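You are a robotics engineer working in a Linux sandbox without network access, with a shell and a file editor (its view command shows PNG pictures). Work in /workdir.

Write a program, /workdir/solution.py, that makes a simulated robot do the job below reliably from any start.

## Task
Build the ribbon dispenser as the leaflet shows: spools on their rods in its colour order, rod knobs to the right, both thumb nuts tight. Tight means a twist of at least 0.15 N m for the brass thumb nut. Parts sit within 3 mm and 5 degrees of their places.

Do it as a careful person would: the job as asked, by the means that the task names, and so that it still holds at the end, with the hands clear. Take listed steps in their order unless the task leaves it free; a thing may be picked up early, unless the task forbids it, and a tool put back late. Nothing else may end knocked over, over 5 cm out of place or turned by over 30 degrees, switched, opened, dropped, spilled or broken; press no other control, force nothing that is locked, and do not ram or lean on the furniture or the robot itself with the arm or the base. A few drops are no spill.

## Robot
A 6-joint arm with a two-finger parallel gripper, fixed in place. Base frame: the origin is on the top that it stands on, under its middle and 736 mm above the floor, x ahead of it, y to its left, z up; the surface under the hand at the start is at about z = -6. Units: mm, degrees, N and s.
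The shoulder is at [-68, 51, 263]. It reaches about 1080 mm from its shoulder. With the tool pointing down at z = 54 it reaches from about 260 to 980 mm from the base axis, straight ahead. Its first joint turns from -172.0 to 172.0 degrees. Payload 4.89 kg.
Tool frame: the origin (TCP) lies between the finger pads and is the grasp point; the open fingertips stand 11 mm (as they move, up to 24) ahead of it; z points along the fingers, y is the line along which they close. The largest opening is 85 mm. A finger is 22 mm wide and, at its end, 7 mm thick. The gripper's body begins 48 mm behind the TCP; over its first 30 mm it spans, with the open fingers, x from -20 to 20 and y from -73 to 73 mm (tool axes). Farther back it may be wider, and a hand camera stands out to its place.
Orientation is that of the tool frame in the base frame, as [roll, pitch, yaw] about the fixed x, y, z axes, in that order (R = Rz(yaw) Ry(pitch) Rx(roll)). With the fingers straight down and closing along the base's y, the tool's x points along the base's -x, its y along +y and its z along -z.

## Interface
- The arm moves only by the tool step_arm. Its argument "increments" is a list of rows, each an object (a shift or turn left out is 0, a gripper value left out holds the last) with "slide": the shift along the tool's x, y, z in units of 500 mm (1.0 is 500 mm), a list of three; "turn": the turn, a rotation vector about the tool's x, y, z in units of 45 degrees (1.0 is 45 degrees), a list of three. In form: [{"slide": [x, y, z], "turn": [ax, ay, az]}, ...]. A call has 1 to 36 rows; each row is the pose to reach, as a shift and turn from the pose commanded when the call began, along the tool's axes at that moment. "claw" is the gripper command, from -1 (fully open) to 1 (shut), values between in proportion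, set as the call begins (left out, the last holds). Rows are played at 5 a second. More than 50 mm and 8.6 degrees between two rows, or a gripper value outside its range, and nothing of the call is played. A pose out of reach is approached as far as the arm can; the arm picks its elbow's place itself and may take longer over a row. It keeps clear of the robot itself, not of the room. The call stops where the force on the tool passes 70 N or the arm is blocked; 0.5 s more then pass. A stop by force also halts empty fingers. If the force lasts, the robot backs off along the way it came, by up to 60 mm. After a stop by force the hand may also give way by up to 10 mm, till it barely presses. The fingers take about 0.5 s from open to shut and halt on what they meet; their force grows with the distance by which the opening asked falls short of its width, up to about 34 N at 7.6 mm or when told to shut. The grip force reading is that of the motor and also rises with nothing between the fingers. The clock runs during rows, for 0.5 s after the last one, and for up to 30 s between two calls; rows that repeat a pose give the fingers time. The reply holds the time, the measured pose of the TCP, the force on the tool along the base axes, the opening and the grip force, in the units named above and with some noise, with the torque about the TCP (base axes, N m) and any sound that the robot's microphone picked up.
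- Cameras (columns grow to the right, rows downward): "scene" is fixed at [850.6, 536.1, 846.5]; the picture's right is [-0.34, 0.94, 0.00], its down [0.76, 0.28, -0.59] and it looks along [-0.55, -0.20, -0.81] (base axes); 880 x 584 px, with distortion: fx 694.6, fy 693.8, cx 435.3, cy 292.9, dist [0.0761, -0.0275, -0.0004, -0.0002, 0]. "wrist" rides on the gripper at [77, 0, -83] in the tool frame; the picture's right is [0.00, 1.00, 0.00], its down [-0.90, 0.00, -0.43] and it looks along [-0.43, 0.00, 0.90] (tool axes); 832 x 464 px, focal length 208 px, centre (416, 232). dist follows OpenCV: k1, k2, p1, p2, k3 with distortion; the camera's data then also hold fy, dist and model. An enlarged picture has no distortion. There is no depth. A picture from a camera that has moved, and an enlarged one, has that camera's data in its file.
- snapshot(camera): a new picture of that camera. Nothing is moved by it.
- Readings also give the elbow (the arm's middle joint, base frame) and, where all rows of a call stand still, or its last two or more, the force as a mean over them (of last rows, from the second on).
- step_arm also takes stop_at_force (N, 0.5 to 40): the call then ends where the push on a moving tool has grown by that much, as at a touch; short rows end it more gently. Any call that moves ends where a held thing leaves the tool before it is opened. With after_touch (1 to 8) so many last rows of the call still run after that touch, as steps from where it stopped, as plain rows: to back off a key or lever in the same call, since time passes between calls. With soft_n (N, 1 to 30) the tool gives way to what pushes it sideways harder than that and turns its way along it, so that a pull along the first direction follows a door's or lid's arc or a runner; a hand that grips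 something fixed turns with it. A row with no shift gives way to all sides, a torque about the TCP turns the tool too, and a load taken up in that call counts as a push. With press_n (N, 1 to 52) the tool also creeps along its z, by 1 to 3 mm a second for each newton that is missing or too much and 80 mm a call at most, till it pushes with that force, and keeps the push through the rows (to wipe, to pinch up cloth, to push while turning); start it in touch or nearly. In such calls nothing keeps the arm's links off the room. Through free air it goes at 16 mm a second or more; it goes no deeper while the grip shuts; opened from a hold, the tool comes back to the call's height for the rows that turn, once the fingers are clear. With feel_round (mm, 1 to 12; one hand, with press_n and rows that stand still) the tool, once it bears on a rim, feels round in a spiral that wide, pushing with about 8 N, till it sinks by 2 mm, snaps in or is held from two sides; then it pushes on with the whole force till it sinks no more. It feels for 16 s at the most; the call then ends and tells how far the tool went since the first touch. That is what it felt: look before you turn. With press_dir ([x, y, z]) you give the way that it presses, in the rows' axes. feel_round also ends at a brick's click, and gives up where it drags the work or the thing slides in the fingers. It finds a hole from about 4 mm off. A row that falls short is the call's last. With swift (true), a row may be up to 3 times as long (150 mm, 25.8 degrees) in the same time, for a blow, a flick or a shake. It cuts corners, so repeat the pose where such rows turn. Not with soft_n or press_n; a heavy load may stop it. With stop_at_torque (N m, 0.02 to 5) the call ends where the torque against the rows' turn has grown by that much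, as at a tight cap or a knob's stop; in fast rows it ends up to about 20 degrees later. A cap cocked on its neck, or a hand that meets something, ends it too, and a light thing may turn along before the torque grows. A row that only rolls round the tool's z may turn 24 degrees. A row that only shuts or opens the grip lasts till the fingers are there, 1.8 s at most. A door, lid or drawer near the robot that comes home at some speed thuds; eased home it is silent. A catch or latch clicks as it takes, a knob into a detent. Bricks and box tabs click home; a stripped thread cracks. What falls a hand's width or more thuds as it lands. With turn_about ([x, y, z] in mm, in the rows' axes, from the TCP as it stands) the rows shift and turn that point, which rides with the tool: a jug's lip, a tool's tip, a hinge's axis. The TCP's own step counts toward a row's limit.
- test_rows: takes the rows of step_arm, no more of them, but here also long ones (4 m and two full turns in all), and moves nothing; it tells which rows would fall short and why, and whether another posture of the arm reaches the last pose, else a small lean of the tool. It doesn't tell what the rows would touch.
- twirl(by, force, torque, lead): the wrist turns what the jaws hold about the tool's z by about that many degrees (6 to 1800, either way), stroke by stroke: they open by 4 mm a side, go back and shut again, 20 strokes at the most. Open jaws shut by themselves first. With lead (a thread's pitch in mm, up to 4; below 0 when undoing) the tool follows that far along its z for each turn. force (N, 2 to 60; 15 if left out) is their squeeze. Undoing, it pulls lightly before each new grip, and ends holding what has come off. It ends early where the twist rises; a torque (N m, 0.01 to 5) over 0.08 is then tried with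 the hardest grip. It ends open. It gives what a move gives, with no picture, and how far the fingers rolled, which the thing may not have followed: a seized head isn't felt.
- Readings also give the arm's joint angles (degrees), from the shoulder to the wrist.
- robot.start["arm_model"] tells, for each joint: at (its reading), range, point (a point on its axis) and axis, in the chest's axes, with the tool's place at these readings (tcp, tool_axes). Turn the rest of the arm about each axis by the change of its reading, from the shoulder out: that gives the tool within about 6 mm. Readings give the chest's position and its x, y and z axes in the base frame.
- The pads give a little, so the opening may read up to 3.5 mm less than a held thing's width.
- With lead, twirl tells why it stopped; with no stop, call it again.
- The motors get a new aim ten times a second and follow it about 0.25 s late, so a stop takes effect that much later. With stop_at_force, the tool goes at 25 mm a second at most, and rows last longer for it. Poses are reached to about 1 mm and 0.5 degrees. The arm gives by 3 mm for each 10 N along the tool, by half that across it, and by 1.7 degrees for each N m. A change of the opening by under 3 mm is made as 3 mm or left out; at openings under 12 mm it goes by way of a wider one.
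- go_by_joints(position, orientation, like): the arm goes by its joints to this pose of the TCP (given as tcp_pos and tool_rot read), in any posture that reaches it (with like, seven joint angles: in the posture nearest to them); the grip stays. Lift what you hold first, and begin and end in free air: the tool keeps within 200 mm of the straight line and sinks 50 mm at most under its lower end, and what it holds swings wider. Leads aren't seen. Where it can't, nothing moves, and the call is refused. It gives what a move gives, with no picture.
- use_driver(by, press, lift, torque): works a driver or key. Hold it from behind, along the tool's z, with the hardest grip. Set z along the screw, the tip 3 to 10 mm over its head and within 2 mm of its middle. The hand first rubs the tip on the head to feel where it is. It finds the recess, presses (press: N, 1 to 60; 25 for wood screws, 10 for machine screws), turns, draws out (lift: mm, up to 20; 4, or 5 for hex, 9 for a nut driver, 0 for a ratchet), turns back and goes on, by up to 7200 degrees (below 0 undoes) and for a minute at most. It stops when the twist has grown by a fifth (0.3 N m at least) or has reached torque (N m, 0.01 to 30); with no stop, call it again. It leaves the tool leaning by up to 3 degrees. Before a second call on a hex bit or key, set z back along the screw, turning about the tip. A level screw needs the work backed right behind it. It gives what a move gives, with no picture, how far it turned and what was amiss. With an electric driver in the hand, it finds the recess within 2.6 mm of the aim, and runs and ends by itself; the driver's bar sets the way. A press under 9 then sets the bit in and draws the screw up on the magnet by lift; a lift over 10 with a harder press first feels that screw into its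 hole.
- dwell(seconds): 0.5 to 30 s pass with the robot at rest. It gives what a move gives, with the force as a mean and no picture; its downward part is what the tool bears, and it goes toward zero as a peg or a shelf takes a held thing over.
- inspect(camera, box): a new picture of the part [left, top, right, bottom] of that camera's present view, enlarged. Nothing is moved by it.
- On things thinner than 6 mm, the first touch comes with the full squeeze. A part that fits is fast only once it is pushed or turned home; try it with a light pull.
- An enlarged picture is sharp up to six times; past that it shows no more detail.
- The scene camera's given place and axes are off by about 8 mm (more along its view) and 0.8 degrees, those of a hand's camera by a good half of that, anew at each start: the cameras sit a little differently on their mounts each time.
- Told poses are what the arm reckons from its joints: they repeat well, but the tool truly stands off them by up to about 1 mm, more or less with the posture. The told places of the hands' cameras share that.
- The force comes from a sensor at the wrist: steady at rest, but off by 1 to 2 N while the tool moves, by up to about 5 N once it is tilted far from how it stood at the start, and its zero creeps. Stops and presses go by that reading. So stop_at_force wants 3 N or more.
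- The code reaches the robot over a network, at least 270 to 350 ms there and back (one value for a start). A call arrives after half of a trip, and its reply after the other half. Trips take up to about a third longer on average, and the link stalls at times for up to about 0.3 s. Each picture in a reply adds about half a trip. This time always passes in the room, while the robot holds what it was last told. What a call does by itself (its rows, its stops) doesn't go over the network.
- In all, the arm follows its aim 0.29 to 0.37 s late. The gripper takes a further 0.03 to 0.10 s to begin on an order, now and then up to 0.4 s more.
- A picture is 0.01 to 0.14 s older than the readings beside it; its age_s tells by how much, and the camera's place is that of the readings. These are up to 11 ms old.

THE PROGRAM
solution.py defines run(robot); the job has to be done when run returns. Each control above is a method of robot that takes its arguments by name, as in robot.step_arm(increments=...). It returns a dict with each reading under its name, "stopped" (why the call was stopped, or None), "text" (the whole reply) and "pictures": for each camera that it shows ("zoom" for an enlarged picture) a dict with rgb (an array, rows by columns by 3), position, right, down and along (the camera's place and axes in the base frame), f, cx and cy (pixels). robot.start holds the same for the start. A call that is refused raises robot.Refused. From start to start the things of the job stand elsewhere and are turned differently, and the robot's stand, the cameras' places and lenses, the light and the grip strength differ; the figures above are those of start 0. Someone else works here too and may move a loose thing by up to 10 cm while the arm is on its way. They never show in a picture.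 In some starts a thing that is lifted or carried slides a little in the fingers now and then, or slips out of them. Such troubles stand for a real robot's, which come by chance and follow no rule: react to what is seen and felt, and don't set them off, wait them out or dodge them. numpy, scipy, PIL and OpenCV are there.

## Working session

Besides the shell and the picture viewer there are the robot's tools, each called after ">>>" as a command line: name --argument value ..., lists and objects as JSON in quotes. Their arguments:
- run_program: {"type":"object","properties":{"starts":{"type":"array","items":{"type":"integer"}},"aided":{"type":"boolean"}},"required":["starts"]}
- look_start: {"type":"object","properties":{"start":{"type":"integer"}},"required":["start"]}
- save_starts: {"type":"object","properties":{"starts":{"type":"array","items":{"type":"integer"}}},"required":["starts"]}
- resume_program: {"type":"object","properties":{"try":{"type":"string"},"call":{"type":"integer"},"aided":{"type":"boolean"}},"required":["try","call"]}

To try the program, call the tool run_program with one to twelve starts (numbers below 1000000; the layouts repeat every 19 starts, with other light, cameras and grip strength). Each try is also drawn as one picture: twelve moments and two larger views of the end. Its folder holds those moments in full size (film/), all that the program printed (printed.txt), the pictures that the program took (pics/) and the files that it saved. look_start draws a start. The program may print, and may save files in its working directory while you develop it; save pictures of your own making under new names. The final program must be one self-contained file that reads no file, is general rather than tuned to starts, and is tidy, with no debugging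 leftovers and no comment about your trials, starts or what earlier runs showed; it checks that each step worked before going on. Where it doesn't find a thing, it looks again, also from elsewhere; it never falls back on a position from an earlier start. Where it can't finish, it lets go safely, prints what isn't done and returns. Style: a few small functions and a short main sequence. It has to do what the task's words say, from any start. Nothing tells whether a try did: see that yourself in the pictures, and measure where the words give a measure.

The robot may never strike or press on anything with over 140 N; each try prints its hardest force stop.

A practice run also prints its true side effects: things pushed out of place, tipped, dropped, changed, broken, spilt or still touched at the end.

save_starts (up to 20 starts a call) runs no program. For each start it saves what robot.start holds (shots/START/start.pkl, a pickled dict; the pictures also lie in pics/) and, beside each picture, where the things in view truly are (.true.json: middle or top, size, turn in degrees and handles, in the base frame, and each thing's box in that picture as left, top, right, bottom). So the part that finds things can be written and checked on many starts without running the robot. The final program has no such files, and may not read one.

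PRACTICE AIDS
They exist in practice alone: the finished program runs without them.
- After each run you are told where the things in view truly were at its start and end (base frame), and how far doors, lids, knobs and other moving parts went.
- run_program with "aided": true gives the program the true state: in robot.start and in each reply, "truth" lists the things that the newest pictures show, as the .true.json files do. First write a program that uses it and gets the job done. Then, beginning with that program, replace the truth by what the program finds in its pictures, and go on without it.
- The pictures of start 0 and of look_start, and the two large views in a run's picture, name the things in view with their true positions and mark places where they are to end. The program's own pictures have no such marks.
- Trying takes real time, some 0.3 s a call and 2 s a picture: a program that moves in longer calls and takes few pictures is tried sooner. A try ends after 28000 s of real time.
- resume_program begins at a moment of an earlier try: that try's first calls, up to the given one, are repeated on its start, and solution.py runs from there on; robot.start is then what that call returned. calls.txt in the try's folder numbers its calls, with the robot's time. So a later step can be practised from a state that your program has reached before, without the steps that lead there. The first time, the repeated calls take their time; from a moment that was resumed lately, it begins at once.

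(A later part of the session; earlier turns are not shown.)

```bash
cd /workdir && f=runs/046_start3000/debug.txt; grep -n "STEP\|PRINT" $f | cut -c1-150 | head -40; n=$(grep -n "STEP fit_spool teal" $f | head -1 | cut -d: -f1); sed -n "$n,$((n+110))p" $f | cut -c1-200
```

```text
1:STEP get_bearings 0 call None
16:STEP fit_panel 40.5 0 call 22
36:STEP fit_panel -40.5 1 call 42
56:STEP fit_spool teal 47 2 call 62
96:PRINT teal spool: a move was stopped (stopped in row 3: the force on the tool changed by as much as was asked; the commanded pose now lies on the r
104:STEP fit_spool teal 47 2 call 111
132:STEP fit_spool purple 47 3 call 143
183:STEP fit_spool blue 47 4 call 195
221:STEP fit_rod 47 5 call 234
315:STEP fit_spool pink -13 6 call 329
350:PRINT pink spool: a move was stopped (stopped in row 4: the force on the tool changed by as much as was asked; the commanded pose now lies on the 
360:STEP fit_spool pink -13 6 call 374
386:PRINT pink spool: a move was stopped (stopped in row 4: the force on the tool changed by as much as was asked; the commanded pose now lies on the 
394:STEP fit_spool pink -13 6 call 412
417:PRINT pink spool: a move was stopped (stopped in row 4: the force on the tool changed by as much as was asked; the commanded pose now lies on the 
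425:STEP fit_spool pink -13 6 call 447
448:PRINT pink spool: a move was stopped (stopped in row 4: the force on the tool changed by as much as was asked; the commanded pose now lies on the 
456:STEP fit_spool pink -13 6 call 482
480:PRINT pink spool: a move was stopped (stopped in row 4: the force on the tool changed by as much as was asked; the commanded pose now lies on the 
488:STEP fit_spool pink -13 6 call 518
514:PRINT pink spool: a move was stopped (stopped in row 4: the force on the tool changed by as much as was asked; the commanded pose now lies on the 
522:STEP fit_spool pink -13 6 call 556
545:PRINT pink spool: a move was stopped (stopped in row 4: the force on the tool changed by as much as was asked; the commanded pose now lies on the 
554:STEP fit_spool pink -13 6 call 592
580:PRINT pink spool: a move was stopped (stopped in row 4: the force on the tool changed by as much as was asked; the commanded pose now lies on the 
588:STEP fit_spool pink -13 6 call 630
611:PRINT pink spool: a move was stopped (stopped in row 4: the force on the tool changed by as much as was asked; the commanded pose now lies on the 
619:STEP fit_spool pink -13 6 call 665
642:PRINT pink spool: a move was stopped (stopped in row 4: the force on the tool changed by as much as was asked; the commanded pose now lies on the 
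713:STEP inspect_work 6 call 763
722:PRINT Not done: pink spool, red spool, yellow spool, rod of the pink spool's row, guide bar, left nut, right nut
STEP fit_spool teal 47 2 call 62
    #65 t143 travel<views_of [-162.5 -278.4  242.6] F [-0.5 -0.5  0.3] Tz -0.05 op 84.8 
  SURVEY v20 teal[-214 -203] blue[-133 -127] pink[-231  -56] nut[ -51 -144]
  PICK teal grip 1 [-208.4 -207.6   24.7] [134.7  32.   31.7   0. ]
    #69 t153 travel<hover_over [-208.4 -208.3   79.7] F [-1.5 -1.4  1.8] Tz -0.24 op 68.0 
  FIT v21 hover_over<pick 1.00 [-213.4 -201.3   10.2] d [-1.6  1.1 -0.2  4.4  8.  -0. ] 
    #71 t155 pick<pick [-208.5 -207.8   73.3] F [-2.2 -2.1  1.8] Tz -0.37 op 68.0 
    #72 t159 move_exactly<pick [-208.3 -207.8   23.8] F [-1.8 -2.3  2.3] Tz -0.35 op 68.0 
    #73 t161 grip<pick [-208.2 -207.9   23.9] F [-1.8 -2.4  2.3] Tz -0.35 op 51.5 
  FIT v22 pick<pick 1.00 [-213.7 -200.9   10.6] d [ 0.5 -0.3  0.3 -0.1 -0.1 -0. ] 
    #76 t168 carry<put_down [-140.1  -84.3   54.5] F [-2.2 -2.   2. ] Tz -0.25 op 51.5 
  FIT v23 look_at_held<carry 1.00 [-140.1  -69.7   47.8] d [ 0.  -0.3  0.  -0.  -0.   0. ] 
  FIT v23 look_at_held<carry 1.00 [-140.1  -69.7   47.8] d [-0.1 -0.3 -0.  -0.   0.2 -0. ] 
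    #78 t170 move_exactly<guide [-140.   -84.4   53.2] F [-2.  -2.1  2. ] Tz -0.23 op 51.5 
    #79 t174 lower<insert [-140.1  -84.6   33.1] F [-1.8 -1.8  2.1] Tz -0.2 op 51.2 STOP
    #80 t175 grip<release [-140.1  -84.5   33.1] F [-1.8 -1.9  2. ] Tz -0.2 op 65.5 
    #81 t178 release<put_down [-139.9 -126.9   76.3] F [-2.  -1.6  1.8] Tz -0.22 op 65.5 
  PICK teal grip 0 [-140.   -70.    40.5] [84.8 -0.  -0.  -0. ]
    #83 t185 travel<hover_over [-139.6  -74.8  149.9] F [-0.7 -0.7  0.8] Tz -0.02 op 72.5 
    #84 t188 travel<hover_over [-140.2  -70.8   95.7] F [-0.1 -0.2  0.9] Tz 0.0 op 72.5 
  FIT v24 hover_over<pick 1.00 [-144.9  -70.1   26. ] d [ 0.  -4.9  0.1 -1.3  0.  -0. ] 
    #86 t190 hover_over<pick [-144.5  -69.9   95.4] F [ 0.1 -0.2  0.5] Tz 0.0 op 72.5 
  FIT v25 hover_over<pick 0.99 [-144.6  -70.2   26. ] d [ 0.   0.2  0.1 -0.2 -0.   0. ] 
    #88 t192 pick<pick [-144.4  -70.3   90.1] F [ 0.1 -0.2  1. ] Tz 0.01 op 72.5 
    #89 t195 move_exactly<pick [-144.8  -70.2   40.8] F [-0.3 -0.1  0.7] Tz 0.0 op 72.5 
    #90 t197 grip<pick [-144.7  -70.3   40.9] F [-0.2 -0.3  0.6] Tz -0.01 op 52.0 
  FIT v26 pick<pick 0.99 [-144.3  -70.    25.5] d [ 0.5 -0.3  0.2  0.1 -0.   0. ] 
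    #93 t203 carry<fit_spool [ -98.4 -123.6   53.2] F [ 3.9  0.8 11.8] Tz 0.0 op 51.5 
  FIT v27 look_at_held<carry 0.34 [ -98.4 -123.2   38.3] d [ 0.   0.1  0.  -0.  -0.   0. ] 
  FIT v27 look_at_held<carry 0.98 [ -97.  -123.5   43.9] d [-7.  -0.2 -4.5  0.  22.   0. ] 
    #96 t207 carry<fit_spool [ -25.2 -122.4   58.6] F [-0.7 -0.2  0.3] Tz 0.0 op 51.5 
  FIT v28 look_at_held<carry 0.97 [ -20.5 -122.3   50.4] d [-0. -0.  0.  0.  0. -0.] 
  FIT v28 look_at_held<carry 0.98 [ -20.1 -122.3   50.6] d [-0.5 -0.   0.   0.   0.5 -0. ] 
  FIT v29 look_at_base<fit_spool 0.91 [ 0.   0.2 25. ] d [ 0.2  0.4 -0.   0.   0.   0.3] 
    #99 t212 move_exactly<guide [-22.  -75.4  63.4] F [-0.2 -0.1 -0.1] Tz 0.0 op 51.5 
    #100 t214 move_exactly<guide [-22.  -75.4  63.4] F [-0.1 -0.3 -0.1] Tz 0.0 op 51.5 
    #101 t215 move_exactly<guide [-22.5 -74.5  63.7] F [-0.3 -0.1  0.1] Tz 0.0 op 51.5 
    #102 t221 move_exactly<guide [-23.5  46.9  63.2] F [ 0.  -0.3  0. ] Tz 0.01 op 51.5 
    #103 t223 move_exactly<guide [-22.8  47.5  63. ] F [-0.1 -0.2  0.1] Tz -0.01 op 51.5 
    #104 t224 move_exactly<guide [-25.4  47.6  61.7] F [0.9 0.2 1. ] Tz 0.02 op 51.5 STOP
PRINT teal spool: a move was stopped (stopped in row 3: the force on the tool changed by as much as was asked; the commanded pose now lies on the row's line, as far along as the tool got).
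    #106 t231 carry<put_down [-144.6  -65.6   54.4] F [ 0.9  0.7 -0.5] Tz -0.05 op 51.5 
  FIT v30 look_at_held<carry 0.97 [-144.4  -70.3   46.3] d [-0.   0.1  0.   0.   0.   0. ] 
  FIT v30 look_at_held<carry 1.00 [-144.4  -70.2   46.6] d [-0.1  0.  -0.3  0.   0.5  0. ] 
    #108 t233 move_exactly<guide [-144.8  -65.6   55.7] F [ 0.7  0.7 -0.6] Tz -0.04 op 51.5 
    #109 t237 lower<insert [-144.7  -65.4   33.6] F [ 0.7  0.7 -0.4] Tz -0.03 op 51.5 STOP
    #110 t238 grip<release [-144.7  -65.4   33.5] F [0.8 0.6 0.2] Tz -0.03 op 65.5 
    #111 t241 release<put_down [-145.5  -43.8   89.6] F [ 0.5  0.4 -0.1] Tz -0.03 op 65.5 
STEP fit_spool teal 47 2 call 111
    #113 t246 travel<views_of [ -59.9 -107.6  241.3] F [-1.  -0.2  0.4] Tz -0.05 op 85.2 
  SURVEY v31 blue[-136 -129] pink[-229  -60] nut[ -51 -144] teal^[-144  -70]
    #116 t252 travel<views_of [-100.9  -88.1  163.5] F [ 0.1 -0.1  0.5] Tz -0.02 op 85.2 
    #119 t256 travel<views_of [ -53.6 -108.8  136.1] F [-1.  -0.9  1.1] Tz -0.1 op 85.2 
    #122 t262 travel<views_of [-182.1 -156.8  112.9] F [-1.2 -1.   1.7] Tz -0.08 op 85.2 
  EXAMINE v32 teal [-146.  -69.   27.] h91 [-1.  0.  0.] true
  PICK teal grip 0 [-145.5  -69.4   41.5] [86.3 -0.  -0.  -0. ]
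    #125 t286 travel<hover_over [-145.5  -69.5   96.1] F [-0.4  0.1  0.9] Tz -0.02 op 72.5 
  FIT v35 hover_over<pick 0.99 [-145.2  -69.5   26.4] d [ 0.6 -0.3 -0.1 -0.2  0.6  0. ] 
    #127 t288 pick<pick [-145.4  -69.5   91.2] F [-0.3  0.1  0.9] Tz -0.01 op 72.5 
    #128 t292 move_exactly<pick [-145.1  -69.6   40.3] F [-0.1 -0.1  1. ] Tz -0.01 op 72.5 
    #129 t294 grip<pick [-145.1  -69.6   40.7] F [ 0.1 -0.1  1. ] Tz -0.02 op 52.0 
  FIT v36 pick<pick 0.97 [-145.   -69.3   25.5] d [ 0.9 -0.1  0.2  0.   0.2  0. ] 
    #132 t299 carry<fit_spool [ -99.5 -122.5   48.1] F [-0.1 -0.1  0.8] Tz 0.0 op 52.0 
  FIT v37 look_at_held<carry 0.81 [ -99.6 -122.4   33.8] d [ 0. -0. -0.  0.  0.  0.] 
  FIT v37 look_at_held<carry 0.85 [ -99.4 -122.3   34.5] d [-0.2  0.1 -0.7  0.  -0.1  0. ] 
    #135 t304 carry<fit_spool [ -17.3 -123.1   69.5] F [-0.4  0.1  0. ] Tz -0.04 op 52.0 
  FIT v38 look_at_held<carry 0.99 [ -17.5 -122.8   55.2] d [ 0.   0.2  0.  -0.  -0.  -0. ] 
  FIT v38 look_at_held<carry 0.99 [ -17.3 -122.8   55.4] d [-0.1  0.2 -0.2 -0.  -0.1  0. ] 
  FIT v39 look_at_base<fit_spool 0.83 [-0.2  0.2 25.1] d [-0.2 -0.   0.1  0.   0.  -0.1] 
    #138 t309 move_exactly<guide [-17.9 -75.3  68.9] F [-0.4 -0.4  0.2] Tz -0.01 op 52.0 
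    #139 t315 move_exactly<guide [-18.3  46.8  69.8] F [-0.5 -0.3  0.1] Tz -0.02 op 52.0 
    #140 t317 move_exactly<guide [-24.2  46.9  65.8] F [-0.1  0.5  0.4] Tz -0.01 op 52.0 
    #141 t318 lower<fit_spool [-24.   46.7  62.3] F [-0.3  0.2  1.5] Tz 0.0 op 52.0 STOP
    #142 t320 grip<release [-24.   46.7  62.2] F [-0.3  0.3  0.8] Tz 0.0 op 58.0 
    #143 t323 release<fit_spool [-24.3  46.9 122.5] F [-0.2  0.1 -0.1] Tz -0.02 op 58.0 
  FIT v40 misfit<confirm 1.00 [-24.8  47.   48.2] d [-0.1  0.2  0.1  0.1  0.5  0. ] 
STEP fit_spool purple 47 3 call 143
    #146 t327 travel<views_of [228.2 -94.2 242.2] F [-0.8  0.2  0.4] Tz -0.03 op 84.8 
  SURVEY v41 purple[140 -75] yellow[ 120 -154] red[234 -75] nut[  53 -175] rod[144  50] bar[255  54] rod[199  50]
  PICK purple grip 1 [139.7 -82.2  26.1] [85.6 44.9 -3.4  0. ]
    #150 t340 travel<hover_over [140.3 -82.5  81.4] F [-2.3 -1.3  1.7] Tz -0.26 op 68.0 
  FIT v42 hover_over<pick 1.00 [140.1 -75.3  11.9] d [ 0.4  0.3  0.1 -0.2  0.1 -0. ] 
    #152 t342 pick<pick [140.7 -81.9  76.6] F [-2.3 -1.3  2. ] Tz -0.27 op 68.0 
    #153 t345 move_exactly<pick [141.  -81.6  26.1] F [-2.2 -1.3  1.9] Tz -0.27 op 68.0 
    #154 t347 move_exactly<pick [139.8 -82.4  26. ] F [-2.1 -1.5  1.8] Tz -0.26 op 68.0 
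    #155 t348 move_exactly<pick [140.7 -82.   26.1] F [-2.1 -1.5  1.7] Tz -0.27 op 68.0 
    #156 t350 grip<pick [140.7 -82.   26.2] F [-2.1 -1.4  1.8] Tz -0.27 op 52.0 
  FIT v43 pick<pick 0.98 [140.7 -75.1  11.9] d [ 0.1 -0.3 -0.   0.   0.   0. ] 
    #159 t357 carry<put_down [140.5 -83.9  52.7] F [-2.1 -1.2  1.3] Tz -0.26 op 52.0 
    #160 t359 carry<put_down [140.2 -83.8  54.3] F [-2.1 -1.3  1.1] Tz -0.25 op 52.0 
  FIT v44 look_at_held<carry 0.98 [140.2 -69.5  47.5] d [ 0.  -0.3  0.  -0.   0.  -0. ] 
  FIT v44 look_at_held<carry 0.99 [140.2 -69.4  47.8] d [-0.3 -0.3 -0.1 -0.  -0.1 -0. ] 
    #162 t361 move_exactly<guide [139.8 -84.3  53.1] F [-2.2 -1.4  1.1] Tz -0.26 op 52.0 
    #163 t364 lower<insert [140.3 -84.8  32.4] F [-1.9 -1.3  3. ] Tz -0.22 op 52.0 STOP
    #164 t366 grip<release [140.3 -84.8  32.4] F [-2.2 -1.3  2. ] Tz -0.25 op 66.0 
    #165 t368 release<put_down [ 139.7 -126.4   75.2] F [-2.  -1.1  1.1] Tz -0.26 op 66.0 
  PICK purple grip 0 [140.  -70.   40.5] [84.8 -0.  -0.  -0. ]
    #167 t376 travel<hover_over [140.6 -74.7 150.2] F [-0.2 -0.3  0.3] Tz -0.01 op 72.0 
    #168 t378 travel<hover_over [140.1 -70.3  95.5] F [-0.5  0.3  0.8] Tz 0.0 op 72.0 
  FIT v45 hover_over<pick 0.98 [136.7 -70.   26. ] d [ 0.  -3.3  0.  -0.3  0.  -0. ] 
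    #170 t380 hover_over<pick [136.4 -69.9  95.7] F [-0.1  0.3  0.8] Tz -0.02 op 72.0 
  FIT v46 hover_over<pick 0.99 [136.6 -70.3  26. ] d [ 0.  -0.2  0.3 -0.  -0.   0. ] 
    #172 t382 pick<pick [136.8 -70.7  90.3] F [-0.3  0.2  0.6] Tz -0.02 op 72.0 
    #173 t386 move_exactly<pick [136.2 -70.7  40.4] F [-0.4  0.6  0.8] Tz 0.0 op 72.0 
    #174 t388 grip<pick [136.3 -70.8  40.7] F [-0.1  0.2  0.8] Tz -0.01 op 52.0 
  FIT v47 pick<pick 0.99 [136.7 -70.2  25.6] d [ 0.4 -0.5  0.2  0.1 -0.   0. ] 
    #177 t393 carry<fit_spool [ 100.9 -121.3   52. ] F [-1.1  5.1  8.7] Tz 0.04 op 50.8 
  FIT v48 look_at_held<carry 0.11 [ 100.4 -120.8   37.3] d [ 0.  0. -0. -0.  0.  0.] 
  FIT v48 look_at_held<carry 0.99 [ 100.6 -121.1   43.2] d [ 0.1 -0.2 -5.9 -0.  -1.2 -0. ] 
    #180 t398 carry<fit_spool [   5.7 -124.1   60.9] F [-0.   0.2  0. ] Tz -0.03 op 50.8 
  FIT v49 look_at_held<carry 0.99 [   5.2 -123.9   52.1] d [ 0.  0. -0.  0. -0. -0.] 
```

View /workdir/runs/046_start3000/film.png

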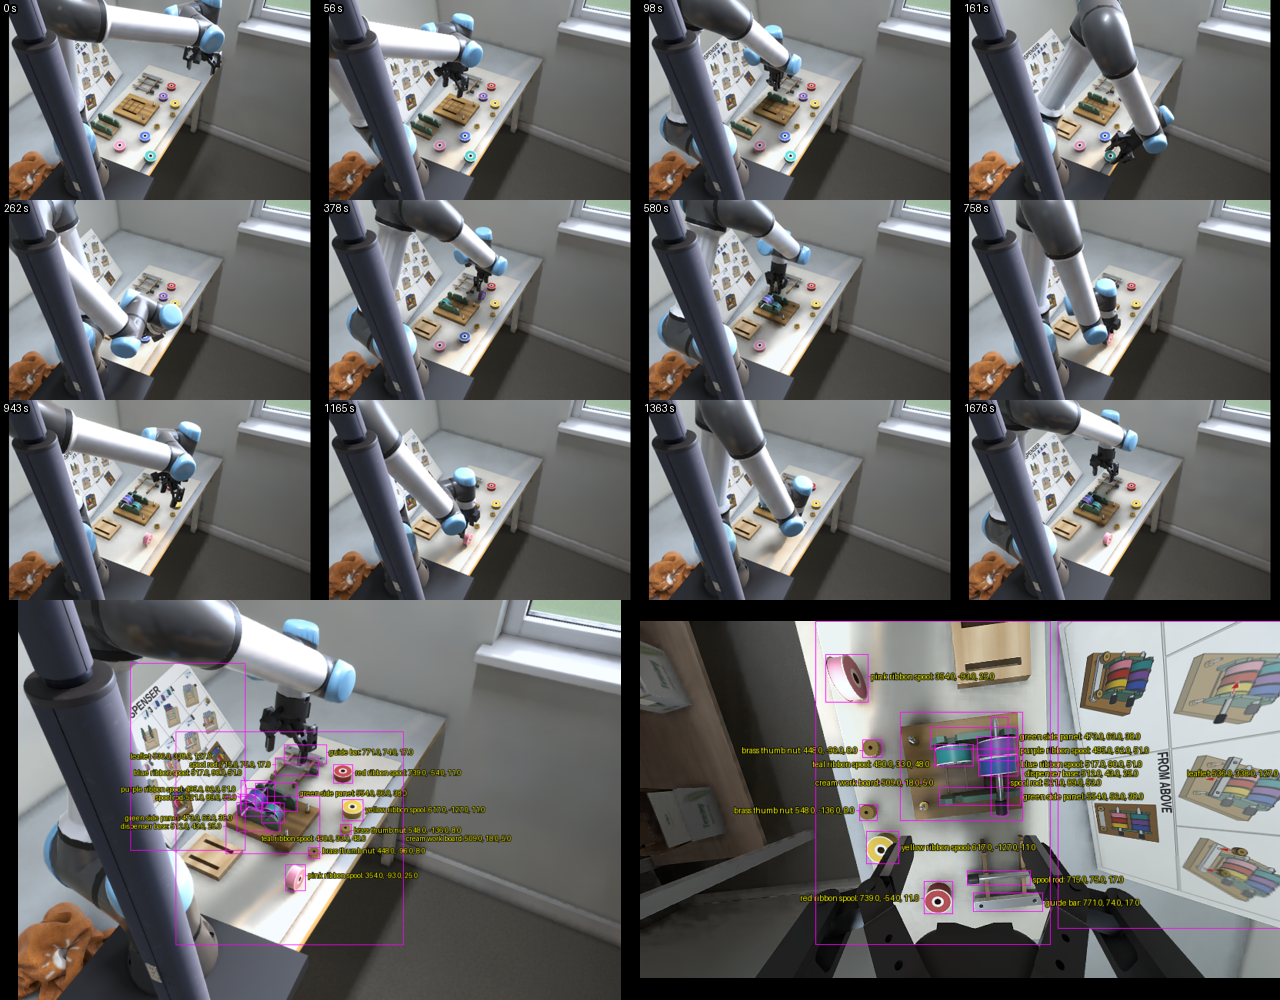

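```bash
cd /workdir && f=runs/046_start3000/debug.txt; sed -n "166,316p" $f | cut -c1-170
```

```text
  FIT v49 look_at_held<carry 0.99 [   5.2 -123.9   52.1] d [ 0.  0. -0.  0. -0. -0.] 
  FIT v49 look_at_held<carry 0.98 [   5.3 -123.9   52.3] d [-0.2 -0.  -0.2  0.  -0.1 -0. ] 
  FIT v50 look_at_base<fit_spool 0.80 [-0.7  0.2 25.1] d [-0.6 -0.   0.1  0.   0.   0. ] 
    #183 t403 move_exactly<guide [  4.2 -75.6  64. ] F [-0.1 -0.2  0. ] Tz -0.01 op 50.8 
    #184 t404 move_exactly<guide [  4.2 -75.6  64. ] F [-0.1 -0.1  0.1] Tz -0.01 op 50.8 
    #185 t406 move_exactly<guide [  5.5 -75.3  64. ] F [-0.6  0.1 -0.1] Tz 0.0 op 50.8 
    #186 t412 move_exactly<guide [ 3.7 47.3 63.8] F [-0.4  0.1  0.2] Tz -0.03 op 50.8 
    #187 t414 move_exactly<guide [ 4.6 47.7 63.8] F [-0.6  0.   0.2] Tz -0.02 op 50.8 
    #188 t415 move_exactly<guide [ 5.1 46.9 63.6] F [-0.7  0.3  0.4] Tz -0.02 op 50.8 
    #189 t417 move_exactly<guide [-2.1 47.3 60.6] F [0.  0.  0.3] Tz -0.02 op 50.8 
    #190 t418 move_exactly<guide [-2.1 47.3 60.6] F [-0.1 -0.2  0.4] Tz -0.02 op 50.8 
    #191 t420 move_exactly<guide [-1.7 46.3 59.5] F [-0.3  0.5 -0.1] Tz -0.02 op 50.8 
    #192 t422 move_exactly<guide [-1.7 46.3 59.5] F [-0.4  0.4  0. ] Tz -0.02 op 50.8 
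    #193 t423 lower<fit_spool [-1.6 46.6 56.9] F [-0.4  0.8  0.5] Tz -0.03 op 50.8 STOP
    #194 t424 grip<release [-2.6 47.  56.8] F [-0.2  0.4  0.6] Tz -0.03 op 56.0 
    #195 t428 release<fit_spool [ -1.4  47.2 116.8] F [-0.2  0.2 -0.3] Tz -0.03 op 56.0 
  FIT v51 misfit<confirm 1.00 [-2.5 46.1 48.2] d [-0.1  1.1  0.1 -0.1  0.9 -0. ] 
STEP fit_spool blue 47 4 call 195
    #198 t432 travel<views_of [ -60.9 -178.9  242.7] F [-0.8  0.   0.3] Tz -0.06 op 84.8 
  SURVEY v52 blue[-137 -129] pink[-230  -60] nut[ -51 -144]
  PICK blue grip 1 [-131.7 -133.7   25.7] [133.5  32.6  31.    0. ]
    #202 t442 travel<hover_over [-132.1 -132.9   81. ] F [-2.1 -1.6  1.5] Tz -0.3 op 68.0 
  FIT v53 hover_over<pick 1.00 [-136.9 -128.9   11.5] d [-0.4 -0.   0.1  0.1  0.1 -0. ] 
    #204 t444 pick<pick [-132.3 -133.3   75.7] F [-1.8 -1.3  1.9] Tz -0.26 op 68.0 
    #205 t448 move_exactly<pick [-132.  -133.6   25.8] F [-1.8 -1.6  1.7] Tz -0.26 op 68.0 
    #206 t449 grip<pick [-131.9 -133.6   25.8] F [-1.9 -1.6  1.9] Tz -0.28 op 52.0 
  FIT v54 pick<pick 0.99 [-136.8 -128.4   11.4] d [ 0.3 -0.1 -0.1  0.   0.   0. ] 
    #209 t456 carry<put_down [-139.7 -135.4   54.1] F [ 0.5  1.1 -1. ] Tz -0.06 op 52.0 
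  FIT v55 look_at_held<carry 0.98 [-139.3 -149.7   47.2] d [ 0.   0.3 -0.  -0.  -0.   0. ] 
  FIT v55 look_at_held<carry 0.98 [-139.3 -149.7   47.1] d [ 0.1  0.3  0.1 -0.  -0.1  0. ] 
    #211 t458 move_exactly<guide [-140.8 -136.    53.9] F [ 0.5  1.1 -0.9] Tz -0.05 op 52.0 
    #212 t461 lower<insert [-140.6 -135.6   32.3] F [0.4 1.  0.4] Tz -0.03 op 52.0 STOP
    #213 t463 grip<release [-140.6 -135.6   32.2] F [ 0.6  1.3 -0.1] Tz -0.05 op 66.0 
    #214 t465 release<put_down [-140.6  -93.5   75. ] F [ 0.4  0.6 -0.8] Tz -0.04 op 66.0 
  PICK blue grip 0 [-140.  -150.    40.5] [84.8 -0.  -0.  -0. ]
    #216 t470 travel<hover_over [-139.6 -149.5   96. ] F [-0.2  0.4  0.2] Tz 0.02 op 72.0 
  FIT v56 hover_over<pick 0.99 [-137.8 -150.3   26. ] d [ 0.  -2.2 -0.3 -0.4  0.  -0. ] 
    #218 t472 pick<pick [-137.3 -150.3   90.2] F [-0.2  0.4  0.1] Tz 0.0 op 72.0 
    #219 t475 move_exactly<pick [-137.6 -150.4   40.3] F [-0.4  0.5  0.5] Tz -0.01 op 72.0 
    #220 t477 grip<pick [-137.6 -150.4   40.4] F [-0.3  0.3  0.3] Tz -0.02 op 51.5 
  FIT v57 pick<pick 0.99 [-137.4 -150.    25.8] d [ 0.2 -0.3  0.3  0.2 -0.1  0. ] 
    #223 t483 carry<fit_spool [-100.3 -123.3   48.9] F [-0.7 -0.1 -0.4] Tz -0.02 op 51.5 
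  FIT v58 look_at_held<carry 0.99 [-100.4 -123.2   34.5] d [ 0.  -0.2  0.  -0.  -0.   0. ] 
  FIT v58 look_at_held<carry 0.99 [-100.2 -123.2   34.4] d [-0.1 -0.2  0.1 -0.  -0.1  0. ] 
    #226 t488 carry<fit_spool [  22.5 -122.9   69.4] F [-0.6  0.1 -0.3] Tz -0.01 op 51.5 
  FIT v59 look_at_held<carry 1.00 [  22.5 -122.8   55. ] d [-0.   0.1  0.   0.   0.  -0. ] 
  FIT v59 look_at_held<carry 1.00 [  22.4 -122.8   55.2] d [ 0.1  0.1 -0.2 -0.  -0.2 -0. ] 
  FIT v60 look_at_base<fit_spool 0.88 [-0.8 -0.2 25. ] d [-0.  -0.4  0.   0.   0.  -0.1] 
    #229 t492 move_exactly<guide [ 22.6 -75.6  69. ] F [-0.4 -0.1  0. ] Tz -0.02 op 51.5 
    #230 t499 move_exactly<guide [22.1 46.8 69.1] F [-0.7 -0.4  0.2] Tz -0.02 op 51.5 
    #231 t500 move_exactly<guide [21.8 46.6 65.5] F [-0.6  0.2  0.2] Tz -0.02 op 51.5 
    #232 t502 lower<fit_spool [21.9 46.7 62.5] F [-0.7  0.4  0.7] Tz 0.01 op 51.5 STOP
    #233 t504 grip<release [21.9 46.7 62.4] F [-0.8  0.3  0.3] Tz 0.01 op 57.5 
    #234 t506 release<fit_spool [ 21.5  46.8 122.1] F [-0.5  0.2 -0.5] Tz -0.03 op 57.5 
  FIT v61 misfit<confirm 0.98 [19.9 46.4 48.1] d [-0.1  0.5  1.8 -0.2  0.9 -0. ] 
STEP fit_rod 47 5 call 234
    #237 t510 travel<views_of [235.2  50.2 241.6] F [-0.7  0.1  0.2] Tz -0.02 op 85.2 
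  SURVEY v62 bar[255  54] red[236 -77] rod[145  50] rod[200  50]
  PICK rod grip 0 [144.9 -14.2  31.1] [84.8 19.9 -1.8  0. ]
    #240 t521 travel<hover_over [144.5 -14.5  86.5] F [-0.9 -0.2  1.1] Tz -0.07 op 31.5 
  FIT v63 hover_over<pick 0.81 [144.3  50.7  17. ] d [0.6 0.7 0.  0.  0.  0.1] 
    #242 t523 pick<pick [144.2 -13.7  81.6] F [-1.  -0.4  1.3] Tz -0.07 op 31.5 
    #243 t526 move_exactly<pick [144.1 -13.4  31. ] F [-0.9 -0.6  1.2] Tz -0.06 op 31.5 
    #244 t528 grip<pick [144.3 -13.5  31.1] F [-0.2 -0.9  1.4] Tz -0.16 op 16.8 
  FIT v64 pick<pick 0.80 [144.8  51.   16.8] d [ 0.3 -0.8 -0.2 -0.  -0.2  0.4] 
    #247 t534 carry<fit_rod [180.4  46.  104.8] F [-0.6 -0.1 -0.4] Tz -0.03 op 16.8 
  FIT v65 look_at_held<carry 0.92 [122.   46.3  74.6] d [-0.  -0.2  0.  -0.  -0.  -0. ] 
  FIT v65 look_at_held<carry 0.90 [122.3  46.4  74.3] d [-0.5 -0.2  0.6  0.   0.3 -0. ] 
  FIT v66 look_at_base<fit_rod 0.83 [-0.8 -0.2 24.8] d [-0.  -0.1 -0.2  0.   0.  -0.3] 
    #250 t537 feed<thread [172.3  45.4 103.9] F [-0.   0.1  0. ] Tz -0.01 op 16.8 
    #251 t539 feed<thread [161.4  45.8 100.3] F [ 0.1 -0.1 -0.2] Tz -0.02 op 16.8 
    #252 t541 feed<thread [155.8  45.5  98.1] F [-0.   0.3 -0.2] Tz -0.04 op 16.8 
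    #253 t543 feed<thread [149.4  45.5  99. ] F [ 0.3  0.4 -0.6] Tz -0.02 op 16.8 
    #254 t546 feed<thread [148.7  45.8  86.5] F [-0.3 -0.1  0.1] Tz -0.02 op 16.8 
    #255 t548 feed<thread [139.5  45.5  82.2] F [ 0.1  0.  -0.3] Tz -0.02 op 16.8 
    #256 t550 feed<thread [132.1  46.2  77.3] F [-0.2 -0.  -0.1] Tz -0.04 op 16.8 
    #257 t552 feed<thread [118.7  45.6  74.4] F [ 0.  -0.2 -0.3] Tz -0.04 op 16.8 
    #258 t554 feed<thread [110.3  46.1  71.9] F [-0.2  0.1 -0.3] Tz -0.01 op 16.8 
    #259 t556 feed<thread [100.7  45.5  68. ] F [-0.1 -0.4 -0.5] Tz -0.05 op 16.8 
    #260 t560 feed<thread [65.  46.  68.6] F [ 0.   0.  -0.6] Tz -0.03 op 16.8 
    #261 t562 fit_rod [64.9 46.  67.4] F [-0.4 -0.1 -0.6] Tz -0.03 op 16.8 
    #262 t563 nudge<fit_rod [68.2 46.6 67.3] F [-1.1 -0.7 -0.7] Tz -0.04 op 16.5 
    #263 t565 nudge<fit_rod [69.2 46.4 67.4] F [-1.  -0.5 -0.8] Tz -0.05 op 16.5 
    #264 t566 nudge<fit_rod [68.4 45.9 67.4] F [-0.7 -0.4 -0.4] Tz -0.04 op 16.5 
    #265 t568 grip<release [68.4 45.9 67.3] F [-0.8 -0.5  0.1] Tz -0.04 op 24.5 
    #266 t571 release<fit_rod [ 88.4  45.8 124.2] F [-0.8 -0.3 -0.3] Tz -0.05 op 24.5 
  FIT v67 misfit<confirm 0.85 [ 4.  46.3 52.7] d [ 0.4  0.5 -0.1  0.   0.1 -0.1] 
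    #268 t574 travel<centre_row [ 89.2  46.5 123. ] F [-0.5 -0.1  0.7] Tz -0.03 op 31.5 
  FIT v68 look_at_base<centre_row 0.89 [ 0.2 -0.2 24.8] d [ 1.  -0.  -0.2  0.   0.   0.2] 
  FIT v69 misfit<centre_row 0.83 [ 4.3 46.2 52.8] d [ 0.9  0.6 -0.1  0.  -0.  -0.3] 
  FIT v70 misfit<centre_row 0.90 [-22.4  46.2  51.5] d [-0.2 -0.6  0.8 -0.2  0.8 -0. ] 
  FIT v71 misfit<centre_row 0.53 [26.9 46.5 51.3] d [-0.  -0.2  3.2 -0.   0.4 -0. ] 
    #273 t580 move_exactly<draw_rod [68.8 46.8 67.1] F [-0.9 -0.4  0.4] Tz -0.04 op 31.5 
    #274 t581 grip<draw_rod [68.8 46.9 67.1] F [-0.7  0.   0.8] Tz -0.04 op 16.8 
    #275 t583 nudge<draw_rod [73.  46.8 66.9] F [-0.9 -0.2  0.1] Tz -0.06 op 16.8 
    #276 t584 nudge<draw_rod [74.1 46.9 67.2] F [-1.3 -0.7  0.4] Tz -0.03 op 16.8 
    #277 t586 nudge<draw_rod [73.3 46.8 67.1] F [-1.1 -0.6  0.1] Tz -0.05 op 16.8 
    #278 t588 nudge<draw_rod [69.6 47.  67.1] F [-0.3 -0.2  0.4] Tz -0.02 op 16.8 
    #279 t589 grip<release [69.6 47.  67.1] F [-0.3 -0.4  0.1] Tz -0.03 op 25.5 
    #280 t592 release<draw_rod [ 89.5  46.8 123.6] F [-0.7 -0.4 -0.5] Tz -0.06 op 25.5 
    #281 t594 travel<centre_row [ 93.3  46.9 132.2] F [-0.9 -0.3  0.8] Tz -0.02 op 31.5 
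  FIT v72 look_at_base<centre_row 0.89 [-0.  -0.3 24.9] d [-0.2 -0.  -0.1  0.   0.   0. ] 
  FIT v73 misfit<centre_row 0.83 [ 4.8 46.8 52.8] d [ 0.1 -0.1 -0.1 -0.   0.1  0.3] 
  FIT v74 misfit<centre_row 0.93 [-21.9  46.7  51.5] d [-0.1 -0.1  1.7 -0.3  0.7 -0. ] 
  FIT v75 misfit<centre_row 0.48 [27.2 47.1 51.3] d [ 0.   0.4  3.7 -0.3  0.6  0. ] 
    #286 t601 move_exactly<draw_rod [69.5 46.3 66.7] F [-0.6 -0.4  0.6] Tz -0.04 op 31.5 
    #287 t603 grip<draw_rod [69.5 46.3 66.8] F [-0.6 -0.7  0.6] Tz 0.0 op 16.5 
    #288 t604 nudge<draw_rod [73.7 46.8 66.8] F [-1.2 -1.   0.5] Tz -0.02 op 16.5 
    #289 t606 nudge<draw_rod [69.5 46.6 66.8] F [-0.7 -0.6  0.1] Tz -0.04 op 16.5 
    #290 t608 nudge<draw_rod [69.5 46.6 66.8] F [-0.7 -0.5  0.2] Tz -0.04 op 16.5 
    #291 t609 nudge<draw_rod [70.5 47.1 66.8] F [-0.8 -0.9  0. ] Tz -0.01 op 16.5 
    #292 t611 nudge<draw_rod [69.7 46.6 67. ] F [-0.5 -0.1  0.2] Tz -0.04 op 16.5 
    #293 t612 grip<release [69.7 46.6 67. ] F [-0.8 -0.5  0. ] Tz -0.04 op 24.5 
    #294 t615 release<draw_rod [ 90.1  46.4 123.1] F [-1.  -0.3  0.1] Tz -0.07 op 24.5 
    #295 t617 travel<centre_row [ 97.1  46.9 142.1] F [-0.7 -0.4  0.5] Tz -0.03 op 31.5 
  FIT v76 look_at_base<centre_row 0.90 [ 0.  -0.4 24.8] d [ 0.  -0.1 -0.2  0.   0.   0. ] 
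  FIT v77 misfit<centre_row 0.81 [ 4.9 46.7 52.7] d [ 0.1 -0.1 -0.1 -0.   0.1 -0.4] 
  FIT v78 misfit<centre_row 0.91 [-21.8  46.9  51.4] d [-0.1  0.3  1.7 -0.1  0.8 -0. ] 
  FIT v79 misfit<centre_row 0.50 [21.  46.9 51.3] d [-0.   0.3 -2.5  0.1 -0.3 -0. ] 
    #300 t625 move_exactly<draw_rod [68.8 46.8 67.3] F [-0.9 -0.2  0.6] Tz -0.02 op 31.5 
    #301 t626 grip<draw_rod [68.8 46.8 67.4] F [-0.7 -0.3  0.7] Tz -0.03 op 16.8 
    #302 t628 nudge<draw_rod [69.8 46.5 67.3] F [-0.8 -0.4  0.7] Tz -0.02 op 16.8 
    #303 t629 nudge<draw_rod [68.8 46.3 67.3] F [-0.9  0.1  0.5] Tz -0.05 op 16.8 
    #304 t631 nudge<draw_rod [68.8 46.2 67.3] F [-1.   0.2  0.7] Tz -0.05 op 16.8 
    #305 t632 nudge<draw_rod [69.9 46.7 67.2] F [-1.1 -0.5  0.6] Tz -0.03 op 16.8 
    #306 t634 nudge<draw_rod [69.  46.  67.3] F [-0.7  0.   0.6] Tz -0.04 op 16.8 
    #307 t636 grip<release [68.9 46.  67.3] F [-0.8 -0.3  0.5] Tz -0.03 op 24.5 
    #308 t638 release<draw_rod [ 89.8  46.8 123.6] F [-1.  -0.4 -0.3] Tz -0.06 op 24.5 
    #309 t640 travel<centre_row [ 91.5  47.  127.6] F [-0.9 -0.4  0.4] Tz -0.02 op 31.5 
  FIT v80 look_at_base<centre_row 0.90 [-0.  -0.2 24.9] d [-0.   0.1 -0.1  0.   0.  -0. ] 
  FIT v81 misfit<centre_row 0.81 [ 5.  46.3 52.8] d [ 0.   0.5 -0.1  0.   0.1 -0.1] 
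  FIT v82 misfit<centre_row 0.93 [-21.7  46.3  51.5] d [-0.1 -0.4  1.8 -0.   0.7 -0. ] 
  FIT v83 misfit<centre_row 0.53 [27.3 46.6 51.4] d [ 0.  -0.1  3.8 -0.2  0.4  0. ] 
    #314 t647 move_exactly<draw_rod [68.8 47.1 67.3] F [-1.  -0.5  0.6] Tz -0.04 op 31.5 
    #315 t648 grip<draw_rod [68.9 47.1 67.4] F [-0.7  0.1  0.9] Tz -0.04 op 16.8 
    #316 t650 nudge<draw_rod [71.1 46.9 67.3] F [-0.6 -0.6  0.4] Tz -0.05 op 16.8 STOP
    #317 t652 nudge<draw_rod [67.2 46.8 67.5] F [-0.6 -0.3  0.2] Tz -0.06 op 16.8 
    #318 t653 grip<release [67.2 46.8 67.5] F [-0.5 -0.5  0.2] Tz -0.05 op 24.8 
    #319 t656 release<draw_rod [ 87.9  46.9 124. ] F [-1.5 -0.5  0.1] Tz -0.05 op 24.8 
    #320 t658 travel<centre_row [ 94.8  47.3 137.6] F [-1.1 -0.5  0.5] Tz -0.03 op 31.5 
  FIT v84 look_at_base<centre_row 0.90 [-0.  -0.1 24.8] d [-0.   0.1 -0.2  0.   0.  -0. ] 
  FIT v85 misfit<centre_row 0.83 [ 3.2 46.5 52.8] d [ 1.8  0.4 -0.1 -0.  -0.   0.3] 
  FIT v86 misfit<centre_row 0.94 [-23.4  46.3  51.5] d [-0.1 -0.6  0.1 -0.2  0.6 -0. ] 
  FIT v87 misfit<centre_row 0.50 [19.3 46.5 51.4] d [-0.  -0.4 -4.1 -0.  -0.4  0. ] 
    #325 t665 move_exactly<draw_rod [67.8 46.5 66.7] F [-0.7 -0.3  0.4] Tz -0.03 op 31.5 
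    #326 t667 grip<draw_rod [67.9 46.5 66.8] F [-0.7 -0.5  0.7] Tz -0.03 op 16.5 
    #327 t668 nudge<draw_rod [69.6 47.1 67. ] F [-0.6 -0.3  0.4] Tz -0.03 op 16.5 
    #328 t670 grip<release [69.6 47.2 66.9] F [-0.7 -0.5  0.3] Tz -0.04 op 24.5 
    #329 t673 release<draw_rod [ 90.3  47.1 123.4] F [-1.1 -0.6 -0.1] Tz -0.07 op 24.5 
STEP fit_spool pink -13 6 call 329
    #331 t677 travel<views_of [-152.7 -108.2  241. ] F [-0.6 -0.7  0.3] Tz -0.07 op 85.2 
```

```bash
cd /workdir && cat tools/fits.py | head -40; python3 tools/fits.py 046_start3000 40,50,51,60,61,66 raw=True
```

```text
# fits.py run view[,view..] [cols] [crop]: overlays of the logged fits
exec(open('/workdir/tools/dev.py').read())
ims=[]
args=sys.argv[1:]; cols=3; crop=150; sc=1.0; raw=False
for a in list(args):
    if '=' in a: exec(a); args.remove(a)
for run,nums in zip(args[::2],args[1::2]):
    L=load(run); P=[p for p in L if 'rgb' in p]; F=[p for p in L if 'fit' in p]
    for n in map(int,nums.split(',')):
        v=mkview(P[n]); fs=[f for f in F if f['fit']==n]
        if raw or not fs: ims.append(v.rgb[:,crop:832-crop]); continue
        for f in fs:
            v.screens=f['screens']; im=overlay(v,[(np.float64(f['shape']),f['pose'])])[:,crop:832-crop].copy()
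            cv2.putText(im,f"{run} v{n} {f['who'][:14]}",(4,16),0,0.5,(255,255,0),1); ims.append(im)
mont(ims,cols,sc=sc)
```

View /tmp/m.png

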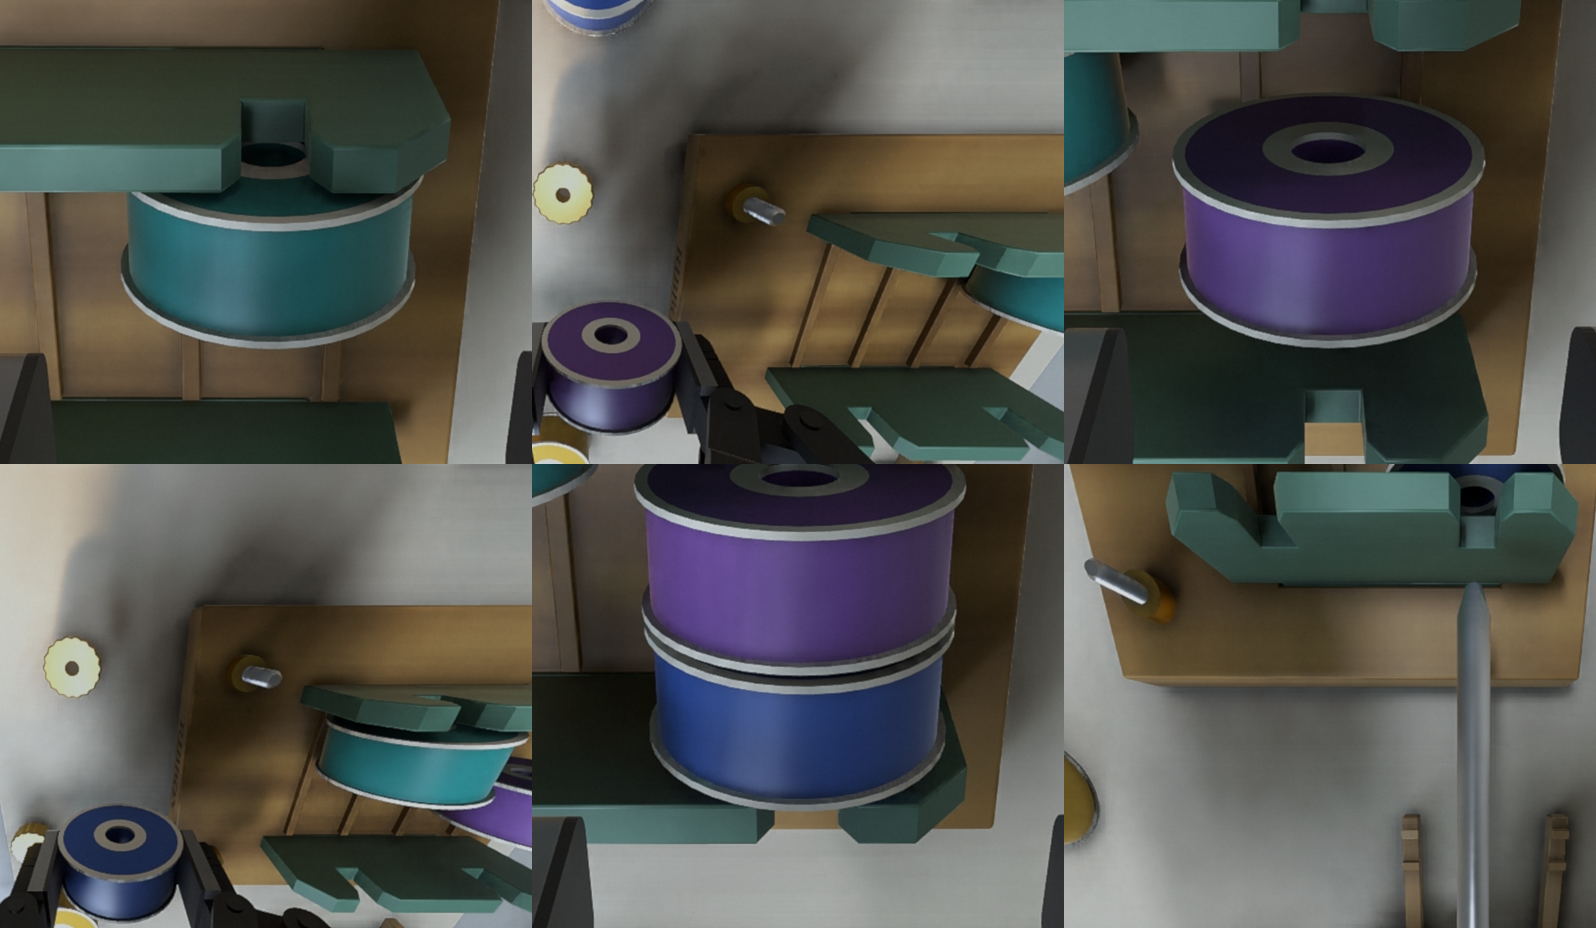

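```bash
cd /workdir && for s in 3012 3014; do f=runs/046_start$s/debug.txt; echo == $s; grep -B16 "PRINT.*spool: a move" $f | cut -c1-170; done; for s in 3000 3012 3013 3014; do echo $s; grep "carry<fit_spool" runs/046_start$s/debug.txt | awk -F'F \\[' '{split($2,a,"]"); n=split(a[1],b," "); if (b[3]>3||b[3]<-3) print $0}' | cut -c1-150; done
```

```text
== 3012
  FIT v44 hover_over<pick 0.97 [-140.7 -133.1   26. ] d [ 0.  -3.1 -0.7  1.5  0.  -0. ] 
    #168 t366 hover_over<pick [-139.9 -133.4   95.4] F [ 0.1 -0.  -0.4] Tz 0.01 op 72.1 
  FIT v45 hover_over<pick 0.98 [-140.8 -132.9   26. ] d [ 0.   0.2 -0.  -0.1  0.   0. ] 
    #170 t368 pick<pick [-140.9 -132.5   90.9] F [-0.7 -0.3 -0.1] Tz 0.02 op 72.1 
    #171 t372 move_exactly<pick [-140.8 -132.7   40.5] F [ 0.1 -0.3  0.4] Tz 0.01 op 72.1 
    #172 t373 grip<pick [-140.8 -132.7   40.7] F [-0.8  0.1  0.4] Tz 0.0 op 52.1 
  FIT v46 pick<pick 0.96 [-141.2 -133.6   25.2] d [ 0.8  0.9  0.4  0.1 -0.1 -0. ] 
    #175 t377 carry<fit_spool [ -97.2 -123.1   48.7] F [ 0.1 -1.   0. ] Tz 0.01 op 52.1 
  FIT v47 look_at_held<carry 1.00 [ -97.2 -123.8   34. ] d [-0.   0.3  0.  -0.   0.  -0. ] 
  FIT v47 look_at_held<carry 1.00 [ -97.2 -123.8   34.2] d [ 0.   0.3 -0.2  0.   0.  -0. ] 
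    #178 t382 carry<fit_spool [  25.3 -122.9   70.1] F [-0.4 -0.2 -0.4] Tz 0.0 op 52.1 
  FIT v48 look_at_held<carry 1.00 [  25.3 -123.6   55.4] d [ 0.  -0.2  0.   0.  -0.   0. ] 
  FIT v48 look_at_held<carry 1.00 [  25.7 -123.7   55.4] d [-0.4 -0.3 -0.   0.   0.1  0. ] 
  FIT v49 look_at_base<fit_spool 0.74 [ 2.8 -0.3 25.1] d [0.3 0.5 0.1 0.  0.  0.1] 
    #181 t387 move_exactly<guide [ 26.  -74.6  69.2] F [-0.3 -0.5 -0.8] Tz 0.0 op 52.1 
    #182 t388 move_exactly<guide [ 26.1 -71.7  69.2] F [-0.8  0.2 -0.3] Tz 0.0 op 52.1 STOP
PRINT blue spool: a move was stopped (stopped in row 3: the force on the tool changed by as much as was asked; the commanded pose now lies on the row's line, as far along
== 3014
    #303 t624 move_exactly<guide [  5.  -78.1  69.6] F [-0.9 -0.1 -0.6] Tz -0.04 op 52.0 
    #304 t628 move_exactly<guide [  5.1 -16.5  68.9] F [-0.8  0.2 -0.5] Tz -0.04 op 52.0 
    #305 t629 move_exactly<guide [ -1.7 -16.8  65.8] F [-0.   0.6 -0.5] Tz -0.01 op 52.0 
    #306 t631 move_exactly<guide [ -1.6 -16.7  65.6] F [-0.1  0.7 -0.8] Tz 0.0 op 52.0 
    #307 t632 lower<fit_spool [ -1.6 -16.7  62.8] F [-0.6  0.7  0.3] Tz -0.03 op 52.0 STOP
    #308 t634 grip<release [ -1.6 -17.1  63.1] F [-0.5 -1.4  0.6] Tz -0.03 op 57.7 
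    #309 t637 release<fit_spool [ -1.6 -32.2 120.3] F [-0.7  0.9 -0.8] Tz -0.03 op 57.7 
  FIT v82 misfit<confirm 0.98 [ -2.5 -13.6  47.8] d [ 0.   1.1  1.  -0.1  0.2  0. ] 
STEP fit_spool yellow -13 8 call 309
    #312 t641 travel<views_of [ 222.7 -180.1  242.5] F [-1.3  1.5 -0.4] Tz 0.04 op 85.3 
  SURVEY v83 yellow[ 136 -160] nut[  58 -172] rod[197  52]
  PICK yellow grip 1 [ 140.2 -164.5   25.9] [180.7  -0.6  45.    0. ]
    #316 t651 travel<hover_over [ 140.8 -164.9   81. ] F [-0.5  2.   0.4] Tz 0.07 op 68.4 
  FIT v84 hover_over<pick 1.00 [ 135.8 -160.    11.9] d [ 0.4 -0.   0.3 -0.2  0.3 -0. ] 
    #318 t653 pick<pick [ 140.9 -164.8   75.5] F [-0.1  2.5  0.3] Tz 0.16 op 68.4 
    #319 t656 move_exactly<pick [ 141.3 -164.3   32.8] F [-0.2  2.4  0.5] Tz 0.14 op 68.4 STOP
PRINT yellow spool: a move was stopped (stopped in row 11: the force on the tool changed by as much as was asked; the commanded pose now lies on the row's line, as far al
3000
    #93 t203 carry<fit_spool [ -98.4 -123.6   53.2] F [ 3.9  0.8 11.8] Tz 0.0 op 51.5 
    #177 t393 carry<fit_spool [ 100.9 -121.3   52. ] F [-1.1  5.1  8.7] Tz 0.04 op 50.8 
3012
    #210 t462 carry<fit_spool [ -98.4 -121.7   50.8] F [-7.6  1.9 10.9] Tz -0.01 op 51.3 
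    #354 t748 carry<fit_spool [ 103.7 -123.    56.3] F [-6.   8.8 20.7] Tz -0.05 op 51.3 
3013
3014
```

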